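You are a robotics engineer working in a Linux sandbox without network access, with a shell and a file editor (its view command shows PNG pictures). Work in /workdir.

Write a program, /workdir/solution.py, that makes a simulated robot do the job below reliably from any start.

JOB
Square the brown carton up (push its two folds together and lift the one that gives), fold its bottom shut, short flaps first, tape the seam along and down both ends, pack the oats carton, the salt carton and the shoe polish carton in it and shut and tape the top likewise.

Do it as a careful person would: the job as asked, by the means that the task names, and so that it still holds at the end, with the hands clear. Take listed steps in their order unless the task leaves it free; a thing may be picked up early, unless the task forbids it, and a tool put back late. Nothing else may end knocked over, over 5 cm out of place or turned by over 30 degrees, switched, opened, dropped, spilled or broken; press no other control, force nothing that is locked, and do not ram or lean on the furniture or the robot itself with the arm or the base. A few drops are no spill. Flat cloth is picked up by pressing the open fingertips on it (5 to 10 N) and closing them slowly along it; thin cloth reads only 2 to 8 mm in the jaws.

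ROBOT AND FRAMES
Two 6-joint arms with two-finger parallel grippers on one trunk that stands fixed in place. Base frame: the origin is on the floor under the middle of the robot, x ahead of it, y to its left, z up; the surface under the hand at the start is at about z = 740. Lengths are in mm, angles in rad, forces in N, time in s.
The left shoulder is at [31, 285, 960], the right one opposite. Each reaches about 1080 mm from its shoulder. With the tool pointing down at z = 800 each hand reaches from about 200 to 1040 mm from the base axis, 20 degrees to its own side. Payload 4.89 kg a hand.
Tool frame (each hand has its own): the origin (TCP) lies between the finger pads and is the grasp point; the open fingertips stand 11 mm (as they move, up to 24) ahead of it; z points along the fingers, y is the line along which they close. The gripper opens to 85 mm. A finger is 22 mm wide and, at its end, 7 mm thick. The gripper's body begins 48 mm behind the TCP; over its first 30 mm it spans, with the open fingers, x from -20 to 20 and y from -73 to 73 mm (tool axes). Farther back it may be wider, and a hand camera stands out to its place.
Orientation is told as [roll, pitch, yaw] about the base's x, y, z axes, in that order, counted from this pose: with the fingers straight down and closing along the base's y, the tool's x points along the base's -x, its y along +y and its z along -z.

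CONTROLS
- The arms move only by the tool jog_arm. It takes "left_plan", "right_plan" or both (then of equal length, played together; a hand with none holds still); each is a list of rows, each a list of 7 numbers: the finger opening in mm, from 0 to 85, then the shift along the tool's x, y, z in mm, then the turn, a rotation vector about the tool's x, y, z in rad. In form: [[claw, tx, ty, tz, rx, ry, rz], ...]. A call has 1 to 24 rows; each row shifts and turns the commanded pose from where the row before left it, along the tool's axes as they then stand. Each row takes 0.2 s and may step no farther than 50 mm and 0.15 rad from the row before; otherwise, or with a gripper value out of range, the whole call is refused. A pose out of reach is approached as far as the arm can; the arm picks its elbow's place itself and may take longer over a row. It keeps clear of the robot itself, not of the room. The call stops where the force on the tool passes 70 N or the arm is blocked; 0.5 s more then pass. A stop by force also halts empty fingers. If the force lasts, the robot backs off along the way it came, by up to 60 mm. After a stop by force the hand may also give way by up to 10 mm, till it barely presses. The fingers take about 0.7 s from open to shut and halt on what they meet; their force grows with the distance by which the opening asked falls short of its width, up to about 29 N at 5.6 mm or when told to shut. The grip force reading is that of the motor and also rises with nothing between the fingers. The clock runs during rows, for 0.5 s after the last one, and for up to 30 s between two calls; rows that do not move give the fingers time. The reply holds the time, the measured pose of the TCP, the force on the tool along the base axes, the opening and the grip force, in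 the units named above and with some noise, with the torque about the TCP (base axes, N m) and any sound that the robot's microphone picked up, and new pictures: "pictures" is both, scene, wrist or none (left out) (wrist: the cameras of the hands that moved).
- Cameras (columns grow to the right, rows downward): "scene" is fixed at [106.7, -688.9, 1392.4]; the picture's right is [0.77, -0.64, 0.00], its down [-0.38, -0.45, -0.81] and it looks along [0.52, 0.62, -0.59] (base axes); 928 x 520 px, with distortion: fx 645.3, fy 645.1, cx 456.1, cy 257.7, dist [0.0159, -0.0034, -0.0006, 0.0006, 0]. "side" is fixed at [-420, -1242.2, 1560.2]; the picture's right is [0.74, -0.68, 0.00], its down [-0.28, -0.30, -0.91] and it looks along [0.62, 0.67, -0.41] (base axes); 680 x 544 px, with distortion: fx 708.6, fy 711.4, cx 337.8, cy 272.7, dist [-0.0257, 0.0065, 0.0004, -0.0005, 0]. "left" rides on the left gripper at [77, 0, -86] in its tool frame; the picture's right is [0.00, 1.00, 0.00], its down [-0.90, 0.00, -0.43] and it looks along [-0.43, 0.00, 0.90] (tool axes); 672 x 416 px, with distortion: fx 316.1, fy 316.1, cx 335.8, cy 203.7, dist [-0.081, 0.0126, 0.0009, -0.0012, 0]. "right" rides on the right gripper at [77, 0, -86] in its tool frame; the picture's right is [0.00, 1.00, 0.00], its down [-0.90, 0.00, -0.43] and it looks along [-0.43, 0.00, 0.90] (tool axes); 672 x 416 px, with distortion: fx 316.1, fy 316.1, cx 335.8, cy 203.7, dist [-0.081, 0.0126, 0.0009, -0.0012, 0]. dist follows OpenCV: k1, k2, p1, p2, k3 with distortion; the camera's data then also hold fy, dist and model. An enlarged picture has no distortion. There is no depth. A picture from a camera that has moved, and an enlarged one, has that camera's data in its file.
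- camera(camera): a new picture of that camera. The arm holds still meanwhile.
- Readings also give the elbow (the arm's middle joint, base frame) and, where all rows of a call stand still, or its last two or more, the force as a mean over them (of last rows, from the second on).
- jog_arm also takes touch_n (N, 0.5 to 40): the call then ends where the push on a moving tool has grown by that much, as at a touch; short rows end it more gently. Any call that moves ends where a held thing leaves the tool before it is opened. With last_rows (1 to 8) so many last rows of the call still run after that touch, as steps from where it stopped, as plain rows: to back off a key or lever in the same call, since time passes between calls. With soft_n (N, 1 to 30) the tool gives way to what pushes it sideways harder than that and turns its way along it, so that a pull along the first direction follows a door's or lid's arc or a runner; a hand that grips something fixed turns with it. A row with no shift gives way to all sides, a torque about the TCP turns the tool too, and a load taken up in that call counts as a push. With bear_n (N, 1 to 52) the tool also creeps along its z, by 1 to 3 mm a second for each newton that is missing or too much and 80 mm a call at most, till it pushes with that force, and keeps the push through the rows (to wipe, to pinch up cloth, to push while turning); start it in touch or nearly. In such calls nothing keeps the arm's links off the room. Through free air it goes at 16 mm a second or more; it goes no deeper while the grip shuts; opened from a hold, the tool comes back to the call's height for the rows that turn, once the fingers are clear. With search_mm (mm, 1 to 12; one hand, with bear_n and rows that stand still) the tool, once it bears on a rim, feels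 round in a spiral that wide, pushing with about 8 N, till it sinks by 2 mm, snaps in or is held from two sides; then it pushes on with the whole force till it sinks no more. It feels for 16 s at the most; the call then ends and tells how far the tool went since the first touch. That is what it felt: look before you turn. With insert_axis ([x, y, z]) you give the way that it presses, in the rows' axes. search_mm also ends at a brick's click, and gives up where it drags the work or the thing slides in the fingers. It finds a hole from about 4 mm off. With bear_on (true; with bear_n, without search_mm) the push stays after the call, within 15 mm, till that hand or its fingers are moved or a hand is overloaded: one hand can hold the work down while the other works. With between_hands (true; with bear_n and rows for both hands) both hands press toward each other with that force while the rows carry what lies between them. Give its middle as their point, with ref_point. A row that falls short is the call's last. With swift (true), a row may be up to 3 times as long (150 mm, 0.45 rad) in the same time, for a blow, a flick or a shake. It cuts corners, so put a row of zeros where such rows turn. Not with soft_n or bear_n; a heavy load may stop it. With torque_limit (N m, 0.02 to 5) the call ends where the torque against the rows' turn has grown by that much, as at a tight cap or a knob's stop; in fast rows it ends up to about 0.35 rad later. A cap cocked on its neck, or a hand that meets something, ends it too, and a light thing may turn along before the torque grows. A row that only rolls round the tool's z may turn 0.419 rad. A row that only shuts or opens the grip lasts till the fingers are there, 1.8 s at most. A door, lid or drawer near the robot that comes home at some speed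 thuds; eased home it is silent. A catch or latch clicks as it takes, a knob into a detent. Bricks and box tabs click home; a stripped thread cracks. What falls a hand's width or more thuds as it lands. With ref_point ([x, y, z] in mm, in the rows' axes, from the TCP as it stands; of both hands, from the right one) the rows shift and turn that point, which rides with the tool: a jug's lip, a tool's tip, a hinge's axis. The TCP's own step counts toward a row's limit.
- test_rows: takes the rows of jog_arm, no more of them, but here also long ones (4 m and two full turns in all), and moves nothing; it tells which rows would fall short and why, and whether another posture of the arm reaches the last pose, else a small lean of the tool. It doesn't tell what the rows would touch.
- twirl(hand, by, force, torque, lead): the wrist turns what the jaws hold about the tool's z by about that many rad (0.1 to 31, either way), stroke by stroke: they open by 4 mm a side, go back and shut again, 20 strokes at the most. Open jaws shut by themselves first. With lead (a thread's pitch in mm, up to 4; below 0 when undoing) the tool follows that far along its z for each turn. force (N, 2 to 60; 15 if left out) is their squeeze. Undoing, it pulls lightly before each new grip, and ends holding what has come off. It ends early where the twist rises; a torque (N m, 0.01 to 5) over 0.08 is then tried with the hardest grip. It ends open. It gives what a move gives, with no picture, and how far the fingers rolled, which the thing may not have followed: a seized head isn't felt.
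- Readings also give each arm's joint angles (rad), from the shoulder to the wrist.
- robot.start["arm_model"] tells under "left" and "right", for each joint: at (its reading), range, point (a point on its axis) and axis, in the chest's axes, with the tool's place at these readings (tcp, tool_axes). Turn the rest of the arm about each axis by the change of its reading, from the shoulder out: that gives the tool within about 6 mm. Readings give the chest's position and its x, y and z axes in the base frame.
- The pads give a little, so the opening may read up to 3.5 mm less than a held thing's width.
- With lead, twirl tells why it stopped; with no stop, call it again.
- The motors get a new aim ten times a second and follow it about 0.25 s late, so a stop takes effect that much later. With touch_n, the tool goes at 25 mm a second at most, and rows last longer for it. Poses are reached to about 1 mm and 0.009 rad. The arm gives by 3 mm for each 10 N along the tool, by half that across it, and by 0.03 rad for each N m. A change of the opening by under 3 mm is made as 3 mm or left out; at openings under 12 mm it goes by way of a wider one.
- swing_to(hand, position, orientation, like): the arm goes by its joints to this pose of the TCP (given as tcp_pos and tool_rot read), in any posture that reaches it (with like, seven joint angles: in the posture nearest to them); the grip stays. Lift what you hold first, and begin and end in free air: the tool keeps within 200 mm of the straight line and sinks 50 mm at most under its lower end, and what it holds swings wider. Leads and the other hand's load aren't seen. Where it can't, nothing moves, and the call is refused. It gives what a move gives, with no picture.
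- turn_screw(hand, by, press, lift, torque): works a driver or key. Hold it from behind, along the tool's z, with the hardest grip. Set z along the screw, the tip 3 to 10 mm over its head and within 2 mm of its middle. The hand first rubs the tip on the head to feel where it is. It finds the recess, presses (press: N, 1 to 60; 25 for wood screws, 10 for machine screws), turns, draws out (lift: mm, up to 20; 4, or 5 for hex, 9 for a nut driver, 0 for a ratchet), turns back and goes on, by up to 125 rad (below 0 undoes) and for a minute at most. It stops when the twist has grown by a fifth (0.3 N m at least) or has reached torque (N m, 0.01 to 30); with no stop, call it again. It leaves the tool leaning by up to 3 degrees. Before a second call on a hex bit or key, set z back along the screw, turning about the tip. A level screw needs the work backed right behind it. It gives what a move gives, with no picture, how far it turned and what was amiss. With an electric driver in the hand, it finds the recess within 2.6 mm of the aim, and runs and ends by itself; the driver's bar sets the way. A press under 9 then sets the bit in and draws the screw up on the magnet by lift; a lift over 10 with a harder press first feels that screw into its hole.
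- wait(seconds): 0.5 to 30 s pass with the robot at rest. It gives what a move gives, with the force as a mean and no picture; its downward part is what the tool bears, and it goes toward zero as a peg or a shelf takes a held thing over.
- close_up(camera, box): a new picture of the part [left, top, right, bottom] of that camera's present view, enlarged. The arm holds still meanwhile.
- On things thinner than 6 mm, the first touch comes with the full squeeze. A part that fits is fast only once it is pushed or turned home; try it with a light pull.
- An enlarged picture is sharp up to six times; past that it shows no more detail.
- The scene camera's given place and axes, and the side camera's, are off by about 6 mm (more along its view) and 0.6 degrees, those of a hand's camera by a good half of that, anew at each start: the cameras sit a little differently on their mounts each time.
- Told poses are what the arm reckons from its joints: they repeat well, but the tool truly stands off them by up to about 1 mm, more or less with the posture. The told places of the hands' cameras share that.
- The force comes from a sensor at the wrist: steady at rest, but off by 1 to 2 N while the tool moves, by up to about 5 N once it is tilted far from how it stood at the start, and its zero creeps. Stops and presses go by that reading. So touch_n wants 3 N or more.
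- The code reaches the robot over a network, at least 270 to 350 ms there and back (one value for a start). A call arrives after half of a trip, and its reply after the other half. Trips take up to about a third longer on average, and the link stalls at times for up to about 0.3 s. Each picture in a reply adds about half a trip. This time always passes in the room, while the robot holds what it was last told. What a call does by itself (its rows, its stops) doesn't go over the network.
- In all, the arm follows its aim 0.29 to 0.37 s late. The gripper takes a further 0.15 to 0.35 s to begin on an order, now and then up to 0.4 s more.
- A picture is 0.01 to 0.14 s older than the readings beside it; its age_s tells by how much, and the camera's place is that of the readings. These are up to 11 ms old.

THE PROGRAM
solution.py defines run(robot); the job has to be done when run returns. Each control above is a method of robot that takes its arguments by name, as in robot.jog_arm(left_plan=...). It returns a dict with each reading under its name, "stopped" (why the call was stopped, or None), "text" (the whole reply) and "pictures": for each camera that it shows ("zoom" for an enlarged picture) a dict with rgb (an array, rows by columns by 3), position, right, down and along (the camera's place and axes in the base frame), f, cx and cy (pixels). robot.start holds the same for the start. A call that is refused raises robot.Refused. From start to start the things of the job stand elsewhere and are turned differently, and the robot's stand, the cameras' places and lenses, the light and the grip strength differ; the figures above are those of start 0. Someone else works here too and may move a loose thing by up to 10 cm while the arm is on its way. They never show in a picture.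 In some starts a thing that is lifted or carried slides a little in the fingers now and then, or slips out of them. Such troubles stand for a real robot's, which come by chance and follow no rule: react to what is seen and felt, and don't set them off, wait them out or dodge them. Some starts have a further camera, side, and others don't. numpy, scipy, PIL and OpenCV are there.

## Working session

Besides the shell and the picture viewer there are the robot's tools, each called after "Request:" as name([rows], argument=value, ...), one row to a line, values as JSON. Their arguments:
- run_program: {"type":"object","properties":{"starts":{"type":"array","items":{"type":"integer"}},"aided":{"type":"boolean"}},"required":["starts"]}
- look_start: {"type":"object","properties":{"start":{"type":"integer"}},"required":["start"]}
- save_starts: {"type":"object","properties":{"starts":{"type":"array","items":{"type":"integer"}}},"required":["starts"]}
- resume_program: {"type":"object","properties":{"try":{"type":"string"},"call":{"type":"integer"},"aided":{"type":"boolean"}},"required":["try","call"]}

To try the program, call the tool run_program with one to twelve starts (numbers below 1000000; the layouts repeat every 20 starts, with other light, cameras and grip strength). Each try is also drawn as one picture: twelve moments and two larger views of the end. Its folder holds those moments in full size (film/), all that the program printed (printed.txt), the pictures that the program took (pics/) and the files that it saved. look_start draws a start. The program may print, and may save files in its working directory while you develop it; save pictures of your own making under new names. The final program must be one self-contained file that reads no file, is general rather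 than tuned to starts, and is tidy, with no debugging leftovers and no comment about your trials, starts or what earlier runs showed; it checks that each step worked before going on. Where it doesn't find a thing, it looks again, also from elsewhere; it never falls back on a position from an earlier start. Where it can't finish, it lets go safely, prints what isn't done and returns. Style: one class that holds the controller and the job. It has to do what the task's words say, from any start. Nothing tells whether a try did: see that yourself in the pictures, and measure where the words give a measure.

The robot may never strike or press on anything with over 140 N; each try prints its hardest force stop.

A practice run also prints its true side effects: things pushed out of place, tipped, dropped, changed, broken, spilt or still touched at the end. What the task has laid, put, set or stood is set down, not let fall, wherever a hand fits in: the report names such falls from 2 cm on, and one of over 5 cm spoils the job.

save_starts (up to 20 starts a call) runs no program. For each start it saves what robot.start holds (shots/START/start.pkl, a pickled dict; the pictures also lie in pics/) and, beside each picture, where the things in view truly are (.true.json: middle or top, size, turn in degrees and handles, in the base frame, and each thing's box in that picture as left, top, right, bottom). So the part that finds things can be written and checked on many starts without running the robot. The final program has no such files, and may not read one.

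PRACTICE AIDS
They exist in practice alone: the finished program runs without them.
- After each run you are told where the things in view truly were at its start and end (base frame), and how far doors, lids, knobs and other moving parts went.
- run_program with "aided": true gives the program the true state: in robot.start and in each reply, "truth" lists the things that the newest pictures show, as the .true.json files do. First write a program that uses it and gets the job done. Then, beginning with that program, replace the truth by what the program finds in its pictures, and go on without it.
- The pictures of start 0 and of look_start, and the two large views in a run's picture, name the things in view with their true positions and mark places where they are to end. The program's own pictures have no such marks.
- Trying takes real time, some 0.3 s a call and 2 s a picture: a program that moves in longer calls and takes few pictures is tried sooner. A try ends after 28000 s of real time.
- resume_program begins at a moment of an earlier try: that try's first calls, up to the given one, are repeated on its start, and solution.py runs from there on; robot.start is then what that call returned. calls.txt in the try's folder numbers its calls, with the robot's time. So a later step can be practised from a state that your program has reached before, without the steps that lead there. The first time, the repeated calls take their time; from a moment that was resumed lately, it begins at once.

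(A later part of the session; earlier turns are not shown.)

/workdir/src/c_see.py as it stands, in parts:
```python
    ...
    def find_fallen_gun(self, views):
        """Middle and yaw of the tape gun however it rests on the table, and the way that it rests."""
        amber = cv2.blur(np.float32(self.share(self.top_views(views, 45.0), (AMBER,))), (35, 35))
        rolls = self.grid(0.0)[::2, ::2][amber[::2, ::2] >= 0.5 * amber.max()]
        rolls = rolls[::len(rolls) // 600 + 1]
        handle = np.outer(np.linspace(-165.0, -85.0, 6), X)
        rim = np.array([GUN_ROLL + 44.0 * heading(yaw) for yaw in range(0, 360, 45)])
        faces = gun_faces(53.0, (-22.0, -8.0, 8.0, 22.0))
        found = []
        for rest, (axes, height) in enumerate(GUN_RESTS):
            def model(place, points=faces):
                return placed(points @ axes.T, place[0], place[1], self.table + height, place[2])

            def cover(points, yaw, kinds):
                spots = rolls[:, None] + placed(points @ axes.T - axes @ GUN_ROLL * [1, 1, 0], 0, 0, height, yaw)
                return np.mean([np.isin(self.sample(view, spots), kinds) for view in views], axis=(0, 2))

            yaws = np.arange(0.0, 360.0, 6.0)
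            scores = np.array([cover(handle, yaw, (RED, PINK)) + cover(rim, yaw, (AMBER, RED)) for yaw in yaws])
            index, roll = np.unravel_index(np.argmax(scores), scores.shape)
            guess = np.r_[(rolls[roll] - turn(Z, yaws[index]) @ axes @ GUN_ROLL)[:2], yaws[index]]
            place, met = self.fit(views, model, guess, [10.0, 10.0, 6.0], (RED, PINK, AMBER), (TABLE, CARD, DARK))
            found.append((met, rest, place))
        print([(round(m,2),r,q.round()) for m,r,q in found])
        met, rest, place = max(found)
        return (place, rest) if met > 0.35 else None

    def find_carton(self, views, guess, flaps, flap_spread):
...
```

```bash
cd /workdir && cat src/f_gun.py src/g_tape.py src/h_pack.py; echo ------; cat dev.py; echo -----; cat t.py; cat mk.sh
```

```text
    # ------------------------------------------------------------------ the tape gun

    def gun_pose(self, point, axes, at):
        """The right hand's pose that gives the held gun these axes, with one point of it at a place."""
        origin, held = self.gun_in_hand
        tool = axes @ held.T
        return at - tool @ (origin + held @ point), tool

    def gun_over(self, place, pitch, clear):
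        """The held gun over a place (x, y, yaw), nose down by a pitch and so clear of the table."""
        axes = turn(Z, place[2]) @ turn(Y, pitch)
        return self.gun_pose(np.zeros(3), axes, np.r_[place[:2], self.table + clear - (GUN_HULL @ axes[2]).min()])

    def gun_is_firm(self):
        """Measure how the gun sits in the hand, and tell whether it has kept its place in the fingers."""
        position, tool = self.pose("right")

        def holding(values):
            axes = GUN_HELD @ turn(Y, values[3]) @ turn(Z, values[4])
            return GUN_HELD @ values[:3] - axes @ GUN_GRIP, axes

        def model(values):
            origin, axes = holding(values)
            return position + (origin + gun_faces() @ axes.T) @ tool.T

        values, met = self.fit([self.view("right")], model, np.zeros(5), [8.0, 1.0, 5.0, 8.0, 2.0],
                               *GUN_KINDS, (30, 18, 10, 5, 3))
        if met > 0.4:
            self.gun_in_hand = holding(values)
        return met > 0.4 and np.all(abs(values) < [20.0, 4.0, 7.0, 7.0, 3.0])

    def see_gun(self):
        self.gun = self.search("tape gun", self.find_gun, np.r_[self.gun[:2], self.table + GUN_LYING],
                               ("right",), out=200.0, over=340.0)

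    def grip_gun(self):
        if 17.0 < self.grip("right", 0.0) < 29.0:
            self.held["right"] = "tape gun"
        return self.held["right"] is not None

    def take_gun(self):
        """Grip the gun by its handle, from behind, so that it does not droop."""
        self.gun_in_hand = -GUN_HELD @ GUN_GRIP, GUN_HELD
        self.travel(right=(*self.gun_over(self.gun, 0.0, 90.0), 60.0))
        seen = self.find_gun([self.view("right")])
        if seen is None or np.linalg.norm(seen[:2] - self.gun[:2]) > 12.0:
            return False
        self.move(right=self.gun_over(self.gun, 0.0, 35.0))
        if not self.move(right=self.gun_over(self.gun, 0.0, 0.0), step=4.0, touch=6.0) and self.grip_gun():
            return True
        self.let_go("right", 60.0)
        return False

    def turning_place(self):
        """The freest spot of the table by the carton's far end."""
        middle, u, v = self.carton_axes()
        spots = self.grid(0.0)[..., :2]
        room = np.min([self.headroom, self.from_carton(spots), spots[..., 0] - self.near_edge], axis=0)
        away = np.linalg.norm(spots - (middle + 220.0 * u - 220.0 * v)[:2], axis=2)
        return spots.reshape(-1, 2)[np.argmax(np.minimum(room, 175.0) - 0.4 * away)]

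    def gun_way(self, place):
        """Way points from a place on the table to the carton's far end, with the gun's nose kept low."""
        start = np.r_[self.turning_place(), wrap(place[2], GUN_YAW)]
        end = np.r_[start[:2], wrap(self.carton["yaw"] - 90.0, GUN_YAW)]
        stations = ([(place, 0.0), (place, 8.0), (start, 8.0)]
                    + [(spot, 20.0) for spot in np.linspace(start, end, 15)]
                    + [(end, pitch) for pitch in (35.0, 50.0, 70.0, 90.0)])
        return [self.gun_over(spot, pitch, 18.0) for spot, pitch in stations]

    def put_gun_back(self):
        self.move(right=self.gun_way(self.gun_home)[::-1], step=30.0)
        self.move(right=self.gun_over(self.gun_home, 0.0, -6.0), step=1.5, touch=4.0)
        self.let_go("right", 60.0)
        self.gun = self.gun_home

    def lay_gun_straight(self):
        """Draw a fallen gun by its handle's end to the free spot, and lay it there with the roll on top."""
        axes, height = GUN_RESTS[self.gun_rest]
        tail = GUN_TAIL * axes[:, 0] + (height - GUN_LYING) * Z
        tool = leaning(-X if self.gun_rest == FLIPPED else X)
        self.gun_in_hand = -tool.T @ [tail[0], 0.0, max(tail[2], 0.0)], tool.T
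        self.travel(right=(*self.gun_over(self.gun, 0.0, 60.0), 55.0))
        if self.move(right=self.gun_over(self.gun, 0.0, 0.0), step=4.0, touch=6.0) or not self.grip_gun():
            return self.let_go("right", 55.0)
        back = 180.0 * (self.gun_rest == FLIPPED)
        start, end = (np.r_[self.turning_place(), wrap(yaw, GUN_YAW + back)] for yaw in (self.gun[2], 20.0 + back))
        way = [(self.gun, 12.0)] + [(spot, 12.0) for spot in np.linspace(start, end, 15)] + [(end, 0.0)]
        self.move(right=[self.gun_over(spot, pitch, 2.0) for spot, pitch in way], step=25.0, loaded=True)
        if self.gun_rest == FLIPPED:
            def vaulting(pitch, lean, clear):
                place = end - min(0.8 * pitch, GUN_NOSE * (1.0 + cos(pitch))) * heading(end[2])
                return self.gun_over(place, pitch, clear)[0], self.gun_over(place, lean, clear)[1]

            self.move(right=[vaulting(pitch, pitch, 8.0) for pitch in range(10, 111, 20)]
                      + [vaulting(pitch, min(110.0, 225.0 - pitch), 1.0) for pitch in range(110, 181, 10)],
                      step=25.0, loaded=True)
        elif self.gun_rest != UPRIGHT:
            position, tool = self.aim["right"]
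            plate = -turn(Z, end[2]) @ axes[:, 2]
            edge = np.r_[position[:2], self.table + 2.0] + GUN_LYING * plate
            tipping = [turn(np.cross(Z, plate), angle) for angle in (20, 40, 55)]
            self.move(right=[(edge + tip @ (position - edge), tip @ tool) for tip in tipping], step=20.0, loaded=True)
        self.let_go("right", 55.0)
        self.gun = end

    # ------------------------------------------------------------------ taping

    def roller_at(self, along, height, tilt):
        """The roller over the seam line, by the carton's top; the tilt leans the handle to the near end."""
        middle, u, v = self.carton_axes()
        nose = sin(tilt) * u - cos(tilt) * Z
        axes = np.column_stack([nose, np.cross(-v, nose), -v])
        return self.gun_pose(GUN_ROLLER, axes, middle + along * u + (SHUT + height) * Z)

    def press(self, hand, pose, direction, free, wanted, give, depth=0.0):
        """Press on the carton with the wanted force; gives the depth for pose(depth) that does it."""
        for _ in range(10):
            self.move(**{hand: pose(depth)}, step=3.0, loaded=True)
            lack = wanted + (self.steady_force(hand) - free) @ direction
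            if abs(lack) < 0.15 * wanted:
                return depth
            depth += give * lack
        raise Trouble("the carton is not where it was seen")

    def lay_tape(self):
        """Tape up the far end, along the seam and down the near end, while the left hand holds the carton."""
        middle, u, v = self.carton_axes()
        wall = HALF_LENGTH + 12.5

        def on_flaps(height):
            return tip_at(middle - 75.0 * u + (SHUT + height) * Z, leaning(-u, 25.0), 85.0, x=11)

        def on_top(height):
            return tip_at(middle - 20.0 * u + 70.0 * v + (SHUT + height) * Z,
                          leaning(turn(Z, 30.0) @ v, 25.0), 0.0, x=11)

        def roll(*stations):
            self.move(right=[self.roller_at(*station) for station in stations], step=5.0, loaded=True)
            if self.reading["right_finger_gap"] > 26.0:
                raise Trouble("the roller has caught on the carton")

        self.travel(left=on_flaps(70.0))
        free = self.steady_force("left")
        self.move(left=on_flaps(0.0), step=5.0, loaded=True)
        self.press("left", lambda depth: on_flaps(-depth), -Z, free, 18.0, 0.6, 10.0)
        self.move(right=[self.roller_at(wall + 30.0, 40.0, -35.0), self.roller_at(wall + 12.0, -52.0, -35.0)], step=20.0)
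        free = self.steady_force("right")
        far = wall - self.press("right", lambda depth: self.roller_at(wall - depth, -52.0, -35.0), -u, free, 6.5, 1.1)
        roll((far, -12, -35), (far + 10, -10, -35), (far + 10, 6, -30), (far + 2, 19, -20), (104, 19, -20))
        free = self.steady_force("right")
        top = 12.5 - self.press("right", lambda depth: self.roller_at(104.0, 12.5 - depth, -20.0), -Z, free, 9.0, 0.55)
        roll((40, top, -20))
        self.move(left=[on_flaps(30.0), shifted(on_top(40.0), -50.0 * u + 20.0 * v), on_top(12.0)], step=25.0)
        self.press("left", lambda depth: on_top(-depth), -Z, self.steady_force("left"), 18.0, 0.3, 4.0)
        roll((-102, top, -20))
        roll((-106, top + 9, -20), (-130, top + 9, 10), (-142, top - 2, 45), (-144, -12, 65))
        free = self.steady_force("right")
        near = self.press("right", lambda depth: self.roller_at(depth - wall, -12.0, 65.0), u, free, 6.5, 0.8) - wall
        roll((near, -52, 65))
        self.heard = ""
        for tilt in (45, 38, 33, 28, 23):
            if "snap" not in self.heard:
                roll((near - 2, -52, tilt))
        self.move(right=self.roller_at(near - 50.0, -45.0, 35.0), step=8.0)
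        self.move(left=[on_top(20.0), shifted(on_top(100.0), 150.0 * Y)], step=20.0)
        self.move(right=self.roller_at(near - 50.0, 60.0, 20.0), step=20.0)

    def tape_lies(self):
        """Whether tape shows on both sides of the seam's whole length, and down both ends."""
        middle, u, v = self.carton_axes()
        views = self.look(left=looking(middle - 330.0 * u + 260.0 * Z, middle - 100.0 * u),
                          right=looking(middle + 300.0 * u - 80.0 * v + 300.0 * Z, middle + 100.0 * u))
        seen = self.find_carton(views, self.carton, (90.0,) * 4, (2.0,) * 4)
        if seen is None:
            return False
        self.carton = seen
        middle, u, v = self.carton_axes()

        def taped(view, spots):
            return np.all([self.sample(view, spots + 10.0 * side, "warmth")
                           - self.sample(view, spots + 50.0 * side, "warmth") > 0.15 for side in (v, -v)], axis=0)

        seam = middle + SHUT * Z + np.outer(np.linspace(-110.0, 110.0, 23), u)
        end = middle + np.outer(SHUT - np.linspace(15.0, 45.0, 5), Z)
        return (np.any([taped(view, seam) for view in views], axis=0).all()
                and all(taped(view, end + side * HALF_LENGTH * u).all() for view, side in zip(views, (-1, 1))))

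    def tape(self):
        for _ in range(3):
            self.fetch_gun()
            self.swing_gun(self.roller_at(190.0, 100.0, -20.0))
            self.gun_in_hand = self.find_held_gun([self.view("right")]) or self.gun_in_hand
            self.see_carton(self.carton["flaps"], (8.0,) * 4, ("left",))
            self.lay_tape()
            self.put_gun_back()
            if self.tape_lies():
                return
        raise Trouble("the tape does not lie along the seam and down both ends")

    # ------------------------------------------------------------------ packing

    def take_good(self, name, beyond):
        """Grip a good across its width, a little beyond its middle as seen from the hand's camera."""
        length, width, height = GOODS[name][0]
        for _ in range(4):
            place = self.goods[name]
            place = self.goods[name] = self.search(
                name + " carton", lambda views: self.find_good(views, name, place),
                np.r_[place[:2], self.table + height], ("left",), out=110.0, over=330.0)
            yaw = min(place[2] + np.array([0.0, 180.0]), key=lambda yaw: (
                self.crowding(self.headroom, patch(20, 25, (80, 0)), (*place[:2], yaw), 10.0)
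                + 0.1 * abs(wrap(yaw - 160.0))))

            def grasp(place, rise):
                side = heading(wrap(place[2], yaw, 180.0))
                return np.r_[place[:2], self.table + 27.0 + rise] - beyond * side, leaning(side), width + 19.0

            self.travel(left=grasp(place, 120.0))
            seen = self.find_good([self.view("left")], name, place)
            if seen is None or np.linalg.norm(seen[:2] - place[:2]) > 12.0:
                self.goods[name] = place if seen is None else seen
                continue
            self.move(left=grasp(seen, height))
            if not self.move(left=grasp(seen, 0.0), step=4.0, touch=6.0):
                if self.grip("left", width - 5.0) < width + 3.0 and self.reading["left_grip_force"] > 4.0:
                    self.held["left"] = name
                    return
            self.grip("left", width + 19.0)
            self.move(left=shifted(self.aim["left"], 100.0 * Z))
        raise Trouble(f"the {name} carton could not be taken")

    def inside(self, along, across, height):
        """The left hand in the open carton, so high over its floor; it leans where it would not reach."""
        middle, u, v = self.carton_axes()
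        spot = np.r_[middle[:2], self.table + FLOOR + 27.0] + along * u + across * v
        lean = np.clip(self.stretch("left", (spot, leaning(v)))[0] - 790.0, 0.0, 40.0) / 4
        return self.within_reach("left", (spot + (height - 27.0) * Z, turn(v, -lean) @ leaning(v)), 830.0)

    def pack_good(self, name, end):
        """Set a good down across the carton, and push it on to one end unless it goes in the middle."""
        self.see_carton()
        self.take_good(name, 14.0)
        along = 38.0 * end
        self.travel(left=self.inside(along, -19.0, 232.0), clear=245.0)
        self.view("left")
        if self.move(left=self.inside(along, -19.0, 41.0), step=5.0, touch=6.0):
            raise Trouble(f"the {name} carton does not go in")
        self.feel_down("left", 26.0)
        self.held["left"] = None
        self.grip("left", GOODS[name][0][1] + 12.0)
        self.move(left=self.inside(along, -19.0, 80.0), step=15.0)
        if end:
            self.move(left=(*self.inside(-16.0 * end, -14.0, 80.0), 0.0), step=10.0)
            self.move(left=[self.inside(-16.0 * end, -14.0, 38.0), self.inside(44.0 * end, -14.0, 38.0)],
                      step=5.0, touch=8.0)
            self.move(left=self.inside(25.0 * end, -19.0, 80.0), step=15.0)
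        self.move(left=[self.inside(0.0, -19.0, 100.0), self.inside(0.0, -19.0, 232.0)], step=20.0)
        self.move(left=(*self.inside(0.0, -19.0, 260.0), 85.0))
        self.view("left")

    def pack(self):
        for name, end in (("oats", -1), ("salt", 1), ("shoe polish", 0)):
            for _ in range(3):
                try:
                    self.pack_good(name, end)
                    break
                except Slipped:
                    self.held["left"] = None
------

import pickle
TRUTH=False
np.set_printoptions(precision=1,suppress=True,linewidth=220)
def tsum(r):
    t=r.get('truth') or []
    if isinstance(t,dict): t=t['things']
    T={x['name']:x for x in t}; o=''
    P=lambda n:np.array(T['brown carton'+n]['centre'],float)
    for a,b in((' left wall',' right wall'),('',' back wall')):
        if 'brown carton'+a in T and 'brown carton'+b in T: o+='c%s '%((P(a)+P(b))/2); break
    if 'brown carton' in T: o+='y%s t%s '%(T['brown carton']['yaw'],T['brown carton']['tilt'])
    for n in sorted(T):
        if n.startswith('brown carton ') and 'now' in T[n] and abs(T[n]['now'])>1.5: o+=''.join(x[0] for x in n.split()[2:4])+'=%.0f '%T[n]['now']
    return o,T
class Spy:
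    """robot wrapper: counts calls, logs moves to a file"""
    def __init__(s,r): s.r=r; s.start=r.start; s.n=0; s.f=open('moves.txt','w'); s.truth={}; s.was={}
    def __getattr__(s,k):
        def f(**a):
            o=getattr(s.r,k)(**a); s.n+=1; s.last=o
            import inspect; st=[x.function for x in inspect.stack()[1:6] if x.function not in('move','flanking','run','<listcomp>','<dictcomp>','work','steady_force')]
            t='%d %s %s'%(s.n,k[:3],'<'.join(st[:2]))
            if k=='jog_arm':
                for h in HANDS:
                    if h+'_plan' in a: t+=' | %s%s F%s g%.0f/%.0f'%(h[0],np.array(o[h+'_tcp_pos']).round().astype(int),np.array(o[h+'_ft_force']),o[h+'_finger_gap'],o[h+'_grip_force'])
                if o['stopped']: t+=' STOP '+o['stopped'][11:58]
                if TRUTH: t+=' '+tsum(o)[0]
                t+=''.join(' %s=%s'%(x,o[x]) for x in o if 'sound' in x or 'hear' in x)
            elif k=='wait': t+=' mean l%s r%s %s'%(np.array(o['left_ft_force']),np.array(o['right_ft_force']),o.get('heard',''))
            else: x,T=tsum(o); s.truth.update(T); t+=' '+x
            for n,x in tsum(o)[1].items():
                if n in('oats carton','salt carton','shoe polish carton','red tape gun'):
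                    q=np.r_[x['centre'],x['yaw'],x.get('tilt',0)]
                    if n not in s.was or abs(q-s.was[n]).max()>2.5: t+=' @%s%s'%(n[:4],q.round().astype(int)); s.was[n]=q
            s.f.write(t+'\n'); s.f.flush(); return o
        return f
class Dev(CartonPacker):
    def view(s,h):
        r=s.robot.camera(camera=h); s.shots.append((h,r['pictures'][h],{k:v for k,v in s.reading.items() if k not in('pictures','truth')},r.get('truth'),s.robot.n))
        return s.read_picture(h,r['pictures'][h])
    def fit(s,*a):
        r=CartonPacker.fit(s,*a); s.met=r[1]; return r
    def see_carton(s,*a,**k):
        CartonPacker.see_carton(s,*a,**k); c=s.carton
        print(s.robot.n,'see',c['stance'],c['middle'],'y%.1f sh%.0f'%(c['yaw'],c['shear']),c['flaps'],'met %.2f'%s.met,'|',tsum({'truth':list(s.robot.truth.values())})[0],file=s.robot.f)
    def tape_lies(s):
        r=CartonPacker.tape_lies(s); print('  tape',s.robot.n,r); return r
def ends(p):
    m,u,v=p.carton_axes()
    p.look(left=looking(m-330*u+260*Z,m-100*u),right=looking(m+300*u-80*v+300*Z,m+100*u))
KEEP=lambda p:{k:v for k,v in p.__dict__.items() if k not in('robot','reading','shots')}
def run(robot):
    p=Dev(Spy(robot)); p.shots=[]
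    if RESUME:
        p.__dict__.update(pickle.load(open(RESUME,'rb'))); p.robot.n=p.n
    try:
        for i,name in enumerate(STEPS):
            name(p) if callable(name) else getattr(p,name)()
            p.n=p.robot.n; print(getattr(name,'__name__',name),p.n,end='; '); pickle.dump(KEEP(p),open('state%d.pkl'%p.n,'wb'))
    except Trouble as e:
        import traceback; print('FAILED',p.robot.n,e,[x.name for x in traceback.extract_tb(e.__traceback__)][1:])
    finally: pickle.dump(p.shots,open('shots.pkl','wb'))
-----
RESUME='/workdir/runs/042_start108/state63.pkl'; TRUTH=True
def true_gun(p):
    p.view('right'); t=p.robot.truth['red tape gun']; h=np.array(t['handles'][0]); c=np.array(t['centre'])
    k=0 if t['tilt']<35 else 1 if t['tilt']>145 else 2 if h[2]>766 else 3
    d=c-h; yaw=np.degrees(np.arctan2(d[1],d[0]))+(-10.3,10.3,0,0)[k]
    p.gun=np.r_[h[:2]+114*GUN_RESTS[k][0][0,0]*heading(yaw)[:2],yaw]; return t,k
def drops(p):
    p.gun=np.r_[p.gun[:2]+110*heading(p.gun[2])[:2],p.gun[2]]; p.gun_home=p.gun
    for k in KS:
        p.see_gun()
        if not p.take_gun(): print('not taken'); continue
        w=p.gun_way(p.gun)+[p.roller_at(166,-52,-35)]
        try:
            p.move(right=w[:k],step=30.); print('firm',p.gun_is_firm(),end=' ')
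        except Slipped: print('real slip')
        p.held['right']=None; p.grip('right',85); p.robot.wait(seconds=1); p.let_go('right',85)
        for _ in range(3):
            m=np.r_[p.turning_place(),740]
            p.look(right=looking(m+200*heading(-135)+420*Z,m)); p.view('right'); p.look(right=looking(m+200*heading(-45)+420*Z,m))
            t,r=true_gun(p); print(k,p.robot.n,t['centre'],t['yaw'],t['tilt'],t['handles'][0],r,end=' -> ')
            p.see_carton((80,80,45,45),(8,)*4,('left',))
            try: p.lay_gun_straight(r); break
            except Slipped: print('slip'); p.let_go('right',85)
        t,r=true_gun(p); print(p.robot.n,p.gun-p.gun_home,t['tilt'])
KS=(12,20,22,23,22)
STEPS=[drops]
#!/bin/bash
cat src/*.py "$@" > solution.py; python lint.py
```

```bash
cd /workdir && cat tmp/t1.py tmp/sh.py; cat tmp/t2.py; cat tmp/slide.py | head -40; cat lint.py
```

```text
from sh import *
p,V=shots('045_start108'); ims=[]
for ks in ((81,84),(116,119),(151,154),(164,166),(168,)):
    t=V[ks[0]]['truth'].get('red tape gun'); t0=time.time()
    r=p.find_fallen_gun([V[k] for k in ks]); print(ks,r,t and (t['handles'],t['centre']),'%.1fs'%(time.time()-t0), p.find_gun([V[k] for k in ks]))
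    if r and len(ks)>1 and ks[0]>100:
        A,h=GUN_RESTS[r[1]]; F=placed(gun_faces(53.,(-22.,22.))@A.T,r[0][0],r[0][1],740+h,r[0][2])
        for k in ks:
            c=np.int32(p.project(V[k],F.mean(axis=(0,1)))); x,y=np.clip(c-[150,110],0,[372,196])
            ims+=[draw(p,V[k],[F],'rgb')[y:y+220,x:x+300],PAL[V[k]['kinds']][y:y+220,x:x+300]]
save(ims,4)
"""offline: load shots.pkl of a run + a state pickle"""
import sys; sys.path[:0]=['/workdir/tmp']
from vt import *
def shots(run,state=None):
    D=pickle.load(open(f'/workdir/runs/{run}/shots.pkl','rb'))
    st=pickle.load(open('/workdir/shots/0/start.pkl','rb'))
    p=CartonPacker(Fake(st))
    if state: p.__dict__.update(pickle.load(open('/workdir/runs/'+state,'rb')))
    V={}
    for h,pic,rd,tr,n in D:
        p.reading=rd; v=p.read_picture(h,pic); v['rgb']=pic['rgb']; v['reading']=rd
        if isinstance(tr,dict): tr=tr['things']
        v['truth']={x['name']:x for x in tr or []}; V[n]=v
    return p,V
from dry import *
class D2(Dry):
    def turning_place(s): return s.carton['middle'][:2]+[20,-300]
for wp,gun,foot in(((530,-200),(640,-570,28),740),((610,-180),(690,-680,-5),830),((630,-265),(790,-680,22),890)):
    r=Sim(); p=r.p=D2(r); p.gun=p.gun_home=np.array(gun,float); p.foot=foot; p.open=False
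    p.carton={'stance':'bottom up','middle':np.r_[wp,876.],'yaw':-45.,'shear':90}
    p.see_gun(); p.take_gun(); p.move(right=p.gun_way(p.gun)+[p.roller_at(166,-52,-35)]); p.put_gun_back()
    print(wp,'; '.join('%s %s %.0f'%(*k,v) for k,v in r.bad.items()),flush=True)
    for rest in range(4):
      for yaw in (-120,-30,60,150):
        r.bad={}; p.gun=np.r_[p.turning_place(),yaw]; p.see_gun(); p.lay_gun_straight(rest); p.see_gun()
        if r.bad: print('  ',rest,yaw,'; '.join('%s %s %.0f'%(*k,v) for k,v in r.bad.items()),flush=True)
import re,sys,numpy as np
for r in sys.argv[1:]:
    last=None; o=[]
    for l in open(r+'/moves.txt'):
        m=re.search(r'\| r\[([^]]*)\] F\[[^]]*\] g(\d+)/(\d+)',l); g=re.search(r'@red \[([^]]*)\]',l)
        if m and g:
            p=np.array(m[1].split(),float); q=np.array(g[1].split(),float); d=np.linalg.norm(p-q[:3])
            if int(m[2])>30: last=None; continue
            if last is None or abs(d-last)>3: o.append('%s %s d%.0f dz%.0f t%.0f g%s/%s'%(l.split()[0],l.split()[2].split('<')[0],d,q[2]-p[2],q[4],m[2],m[3])); last=d
    print(r[-3:],'; '.join(o))
import ast,builtins,symtable,re,sys
src=open('solution.py').read(); g={}; exec(compile(src,'solution.py','exec'),g)
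def walk(t):
    for s in t.get_symbols():
        if t.get_name()!='top' and s.is_global() and s.is_referenced() and s.get_name() not in g and not hasattr(builtins,s.get_name()): print('undefined',s.get_name(),'in',t.get_name())
    for c in t.get_children(): walk(c)
walk(symtable.symtable(src,'solution.py','exec'))
T=ast.parse(src); C=g['CartonPacker']
A=[n for n in ast.walk(T) if isinstance(n,ast.Attribute) and isinstance(n.value,ast.Name) and n.value.id=='self']
st={n.attr for n in A if isinstance(n.ctx,ast.Store)}
for n in A:
    if n.attr not in st and not hasattr(C,n.attr): print('no attr',n.attr,n.lineno)
import inspect
for n in ast.walk(T):
    if isinstance(n,ast.Call) and n.func in A and hasattr(C,n.func.attr) and not any(isinstance(a,ast.Starred) for a in n.args) and all(k.arg for k in n.keywords):
        f=inspect.getattr_static(C,n.func.attr); k=0 if isinstance(f,staticmethod) else 1
        try: inspect.signature(getattr(C,n.func.attr)).bind(*[0]*(len(n.args)+k),**{x.arg:0 for x in n.keywords})
        except TypeError as e: print('call',n.func.attr,n.lineno,e)
```

```bash
cd /workdir && python - <<'E'
import re
s=open('src/c_see.py').read()
s=s.replace('''            found.append((met, rest, place))
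        print([(round(m,2),r,q.round()) for m,r,q in found])
        met, rest, place = max(found)
        return (place, rest) if met > 0.35 else None
''','''            found.append((met + scores.max(), rest, place))
        print([(round(m,2),r,q.round()) for m,r,q in found])
        score, rest, place = max(found)
        return (place, rest) if score > 1.2 else None
''')
open('src/c_see.py','w').write(s)
E
cd tmp && python t1.py 2>&1 | cut -c1-330
```

```text
[(np.float64(2.42), 0, array([ 607., -556.,  130.])), (np.float64(2.18), 1, array([ 578., -593.,  153.])), (np.float64(2.09), 2, array([ 609., -563.,  132.])), (np.float64(1.64), 3, array([ 584., -548.,  123.])), (np.float64(2.08), 4, array([ 601., -558.,  134.]))]
(81, 84) (array([ 606.7, -556.3,  130.4]), 0) ([[680.0, -641.0, 769.0]], [606.0, -581.0, 769.0]) 0.8s [ 606.9 -556.6  130.6]
[(np.float64(1.27), 0, array([ 601., -636.,   73.])), (np.float64(1.63), 1, array([ 702., -547.,  218.])), (np.float64(1.41), 2, array([ 619., -635.,   83.])), (np.float64(1.2), 3, array([ 657., -519.,   36.])), (np.float64(1.36), 4, array([ 602., -617.,   65.]))]
(116, 119) (array([ 701.7, -546.8,  218.4]), 1) ([[792.0, -473.0, 761.0]], [708.0, -518.0, 767.0]) 0.8s None
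[(np.float64(1.53), 0, array([ 556., -408.,  187.])), (np.float64(1.57), 1, array([ 587., -439.,  204.])), (np.float64(1.53), 2, array([ 573., -435.,  202.])), (np.float64(2.25), 3, array([ 556., -448.,  153.])), (np.float64(1.57), 4, array([ 565., -443.,  204.]))]
(151, 154) (array([ 556.4, -448.5,  153.2]), 3) ([[624.0, -480.0, 908.0]], [579.0, -459.0, 827.0]) 0.9s None
[(np.float64(2.31), 0, array([ 571., -410.,  135.])), (np.float64(2.27), 1, array([ 544., -449.,  155.])), (np.float64(2.65), 2, array([ 556., -452.,  155.])), (np.float64(1.75), 3, array([ 527., -445.,  101.])), (np.float64(2.13), 4, array([ 530., -423.,  154.]))]
(164, 166) (array([ 555.6, -451.8,  154.8]), 2) ([[652.0, -494.0, 772.0]], [568.0, -453.0, 789.0]) 0.9s None
[(np.float64(2.26), 0, array([ 580., -410.,  133.])), (np.float64(2.04), 1, array([ 554., -449.,  155.])), (np.float64(2.53), 2, array([ 555., -447.,  153.])), (np.float64(2.09), 3, array([ 533., -410.,   98.])), (np.float64(2.38), 4, array([ 545., -436.,  152.]))]
(168,) (array([ 554.7, -447. ,  152.9]), 2) ([[652.0, -494.0, 772.0]], [568.0, -453.0, 789.0]) 0.5s None
```

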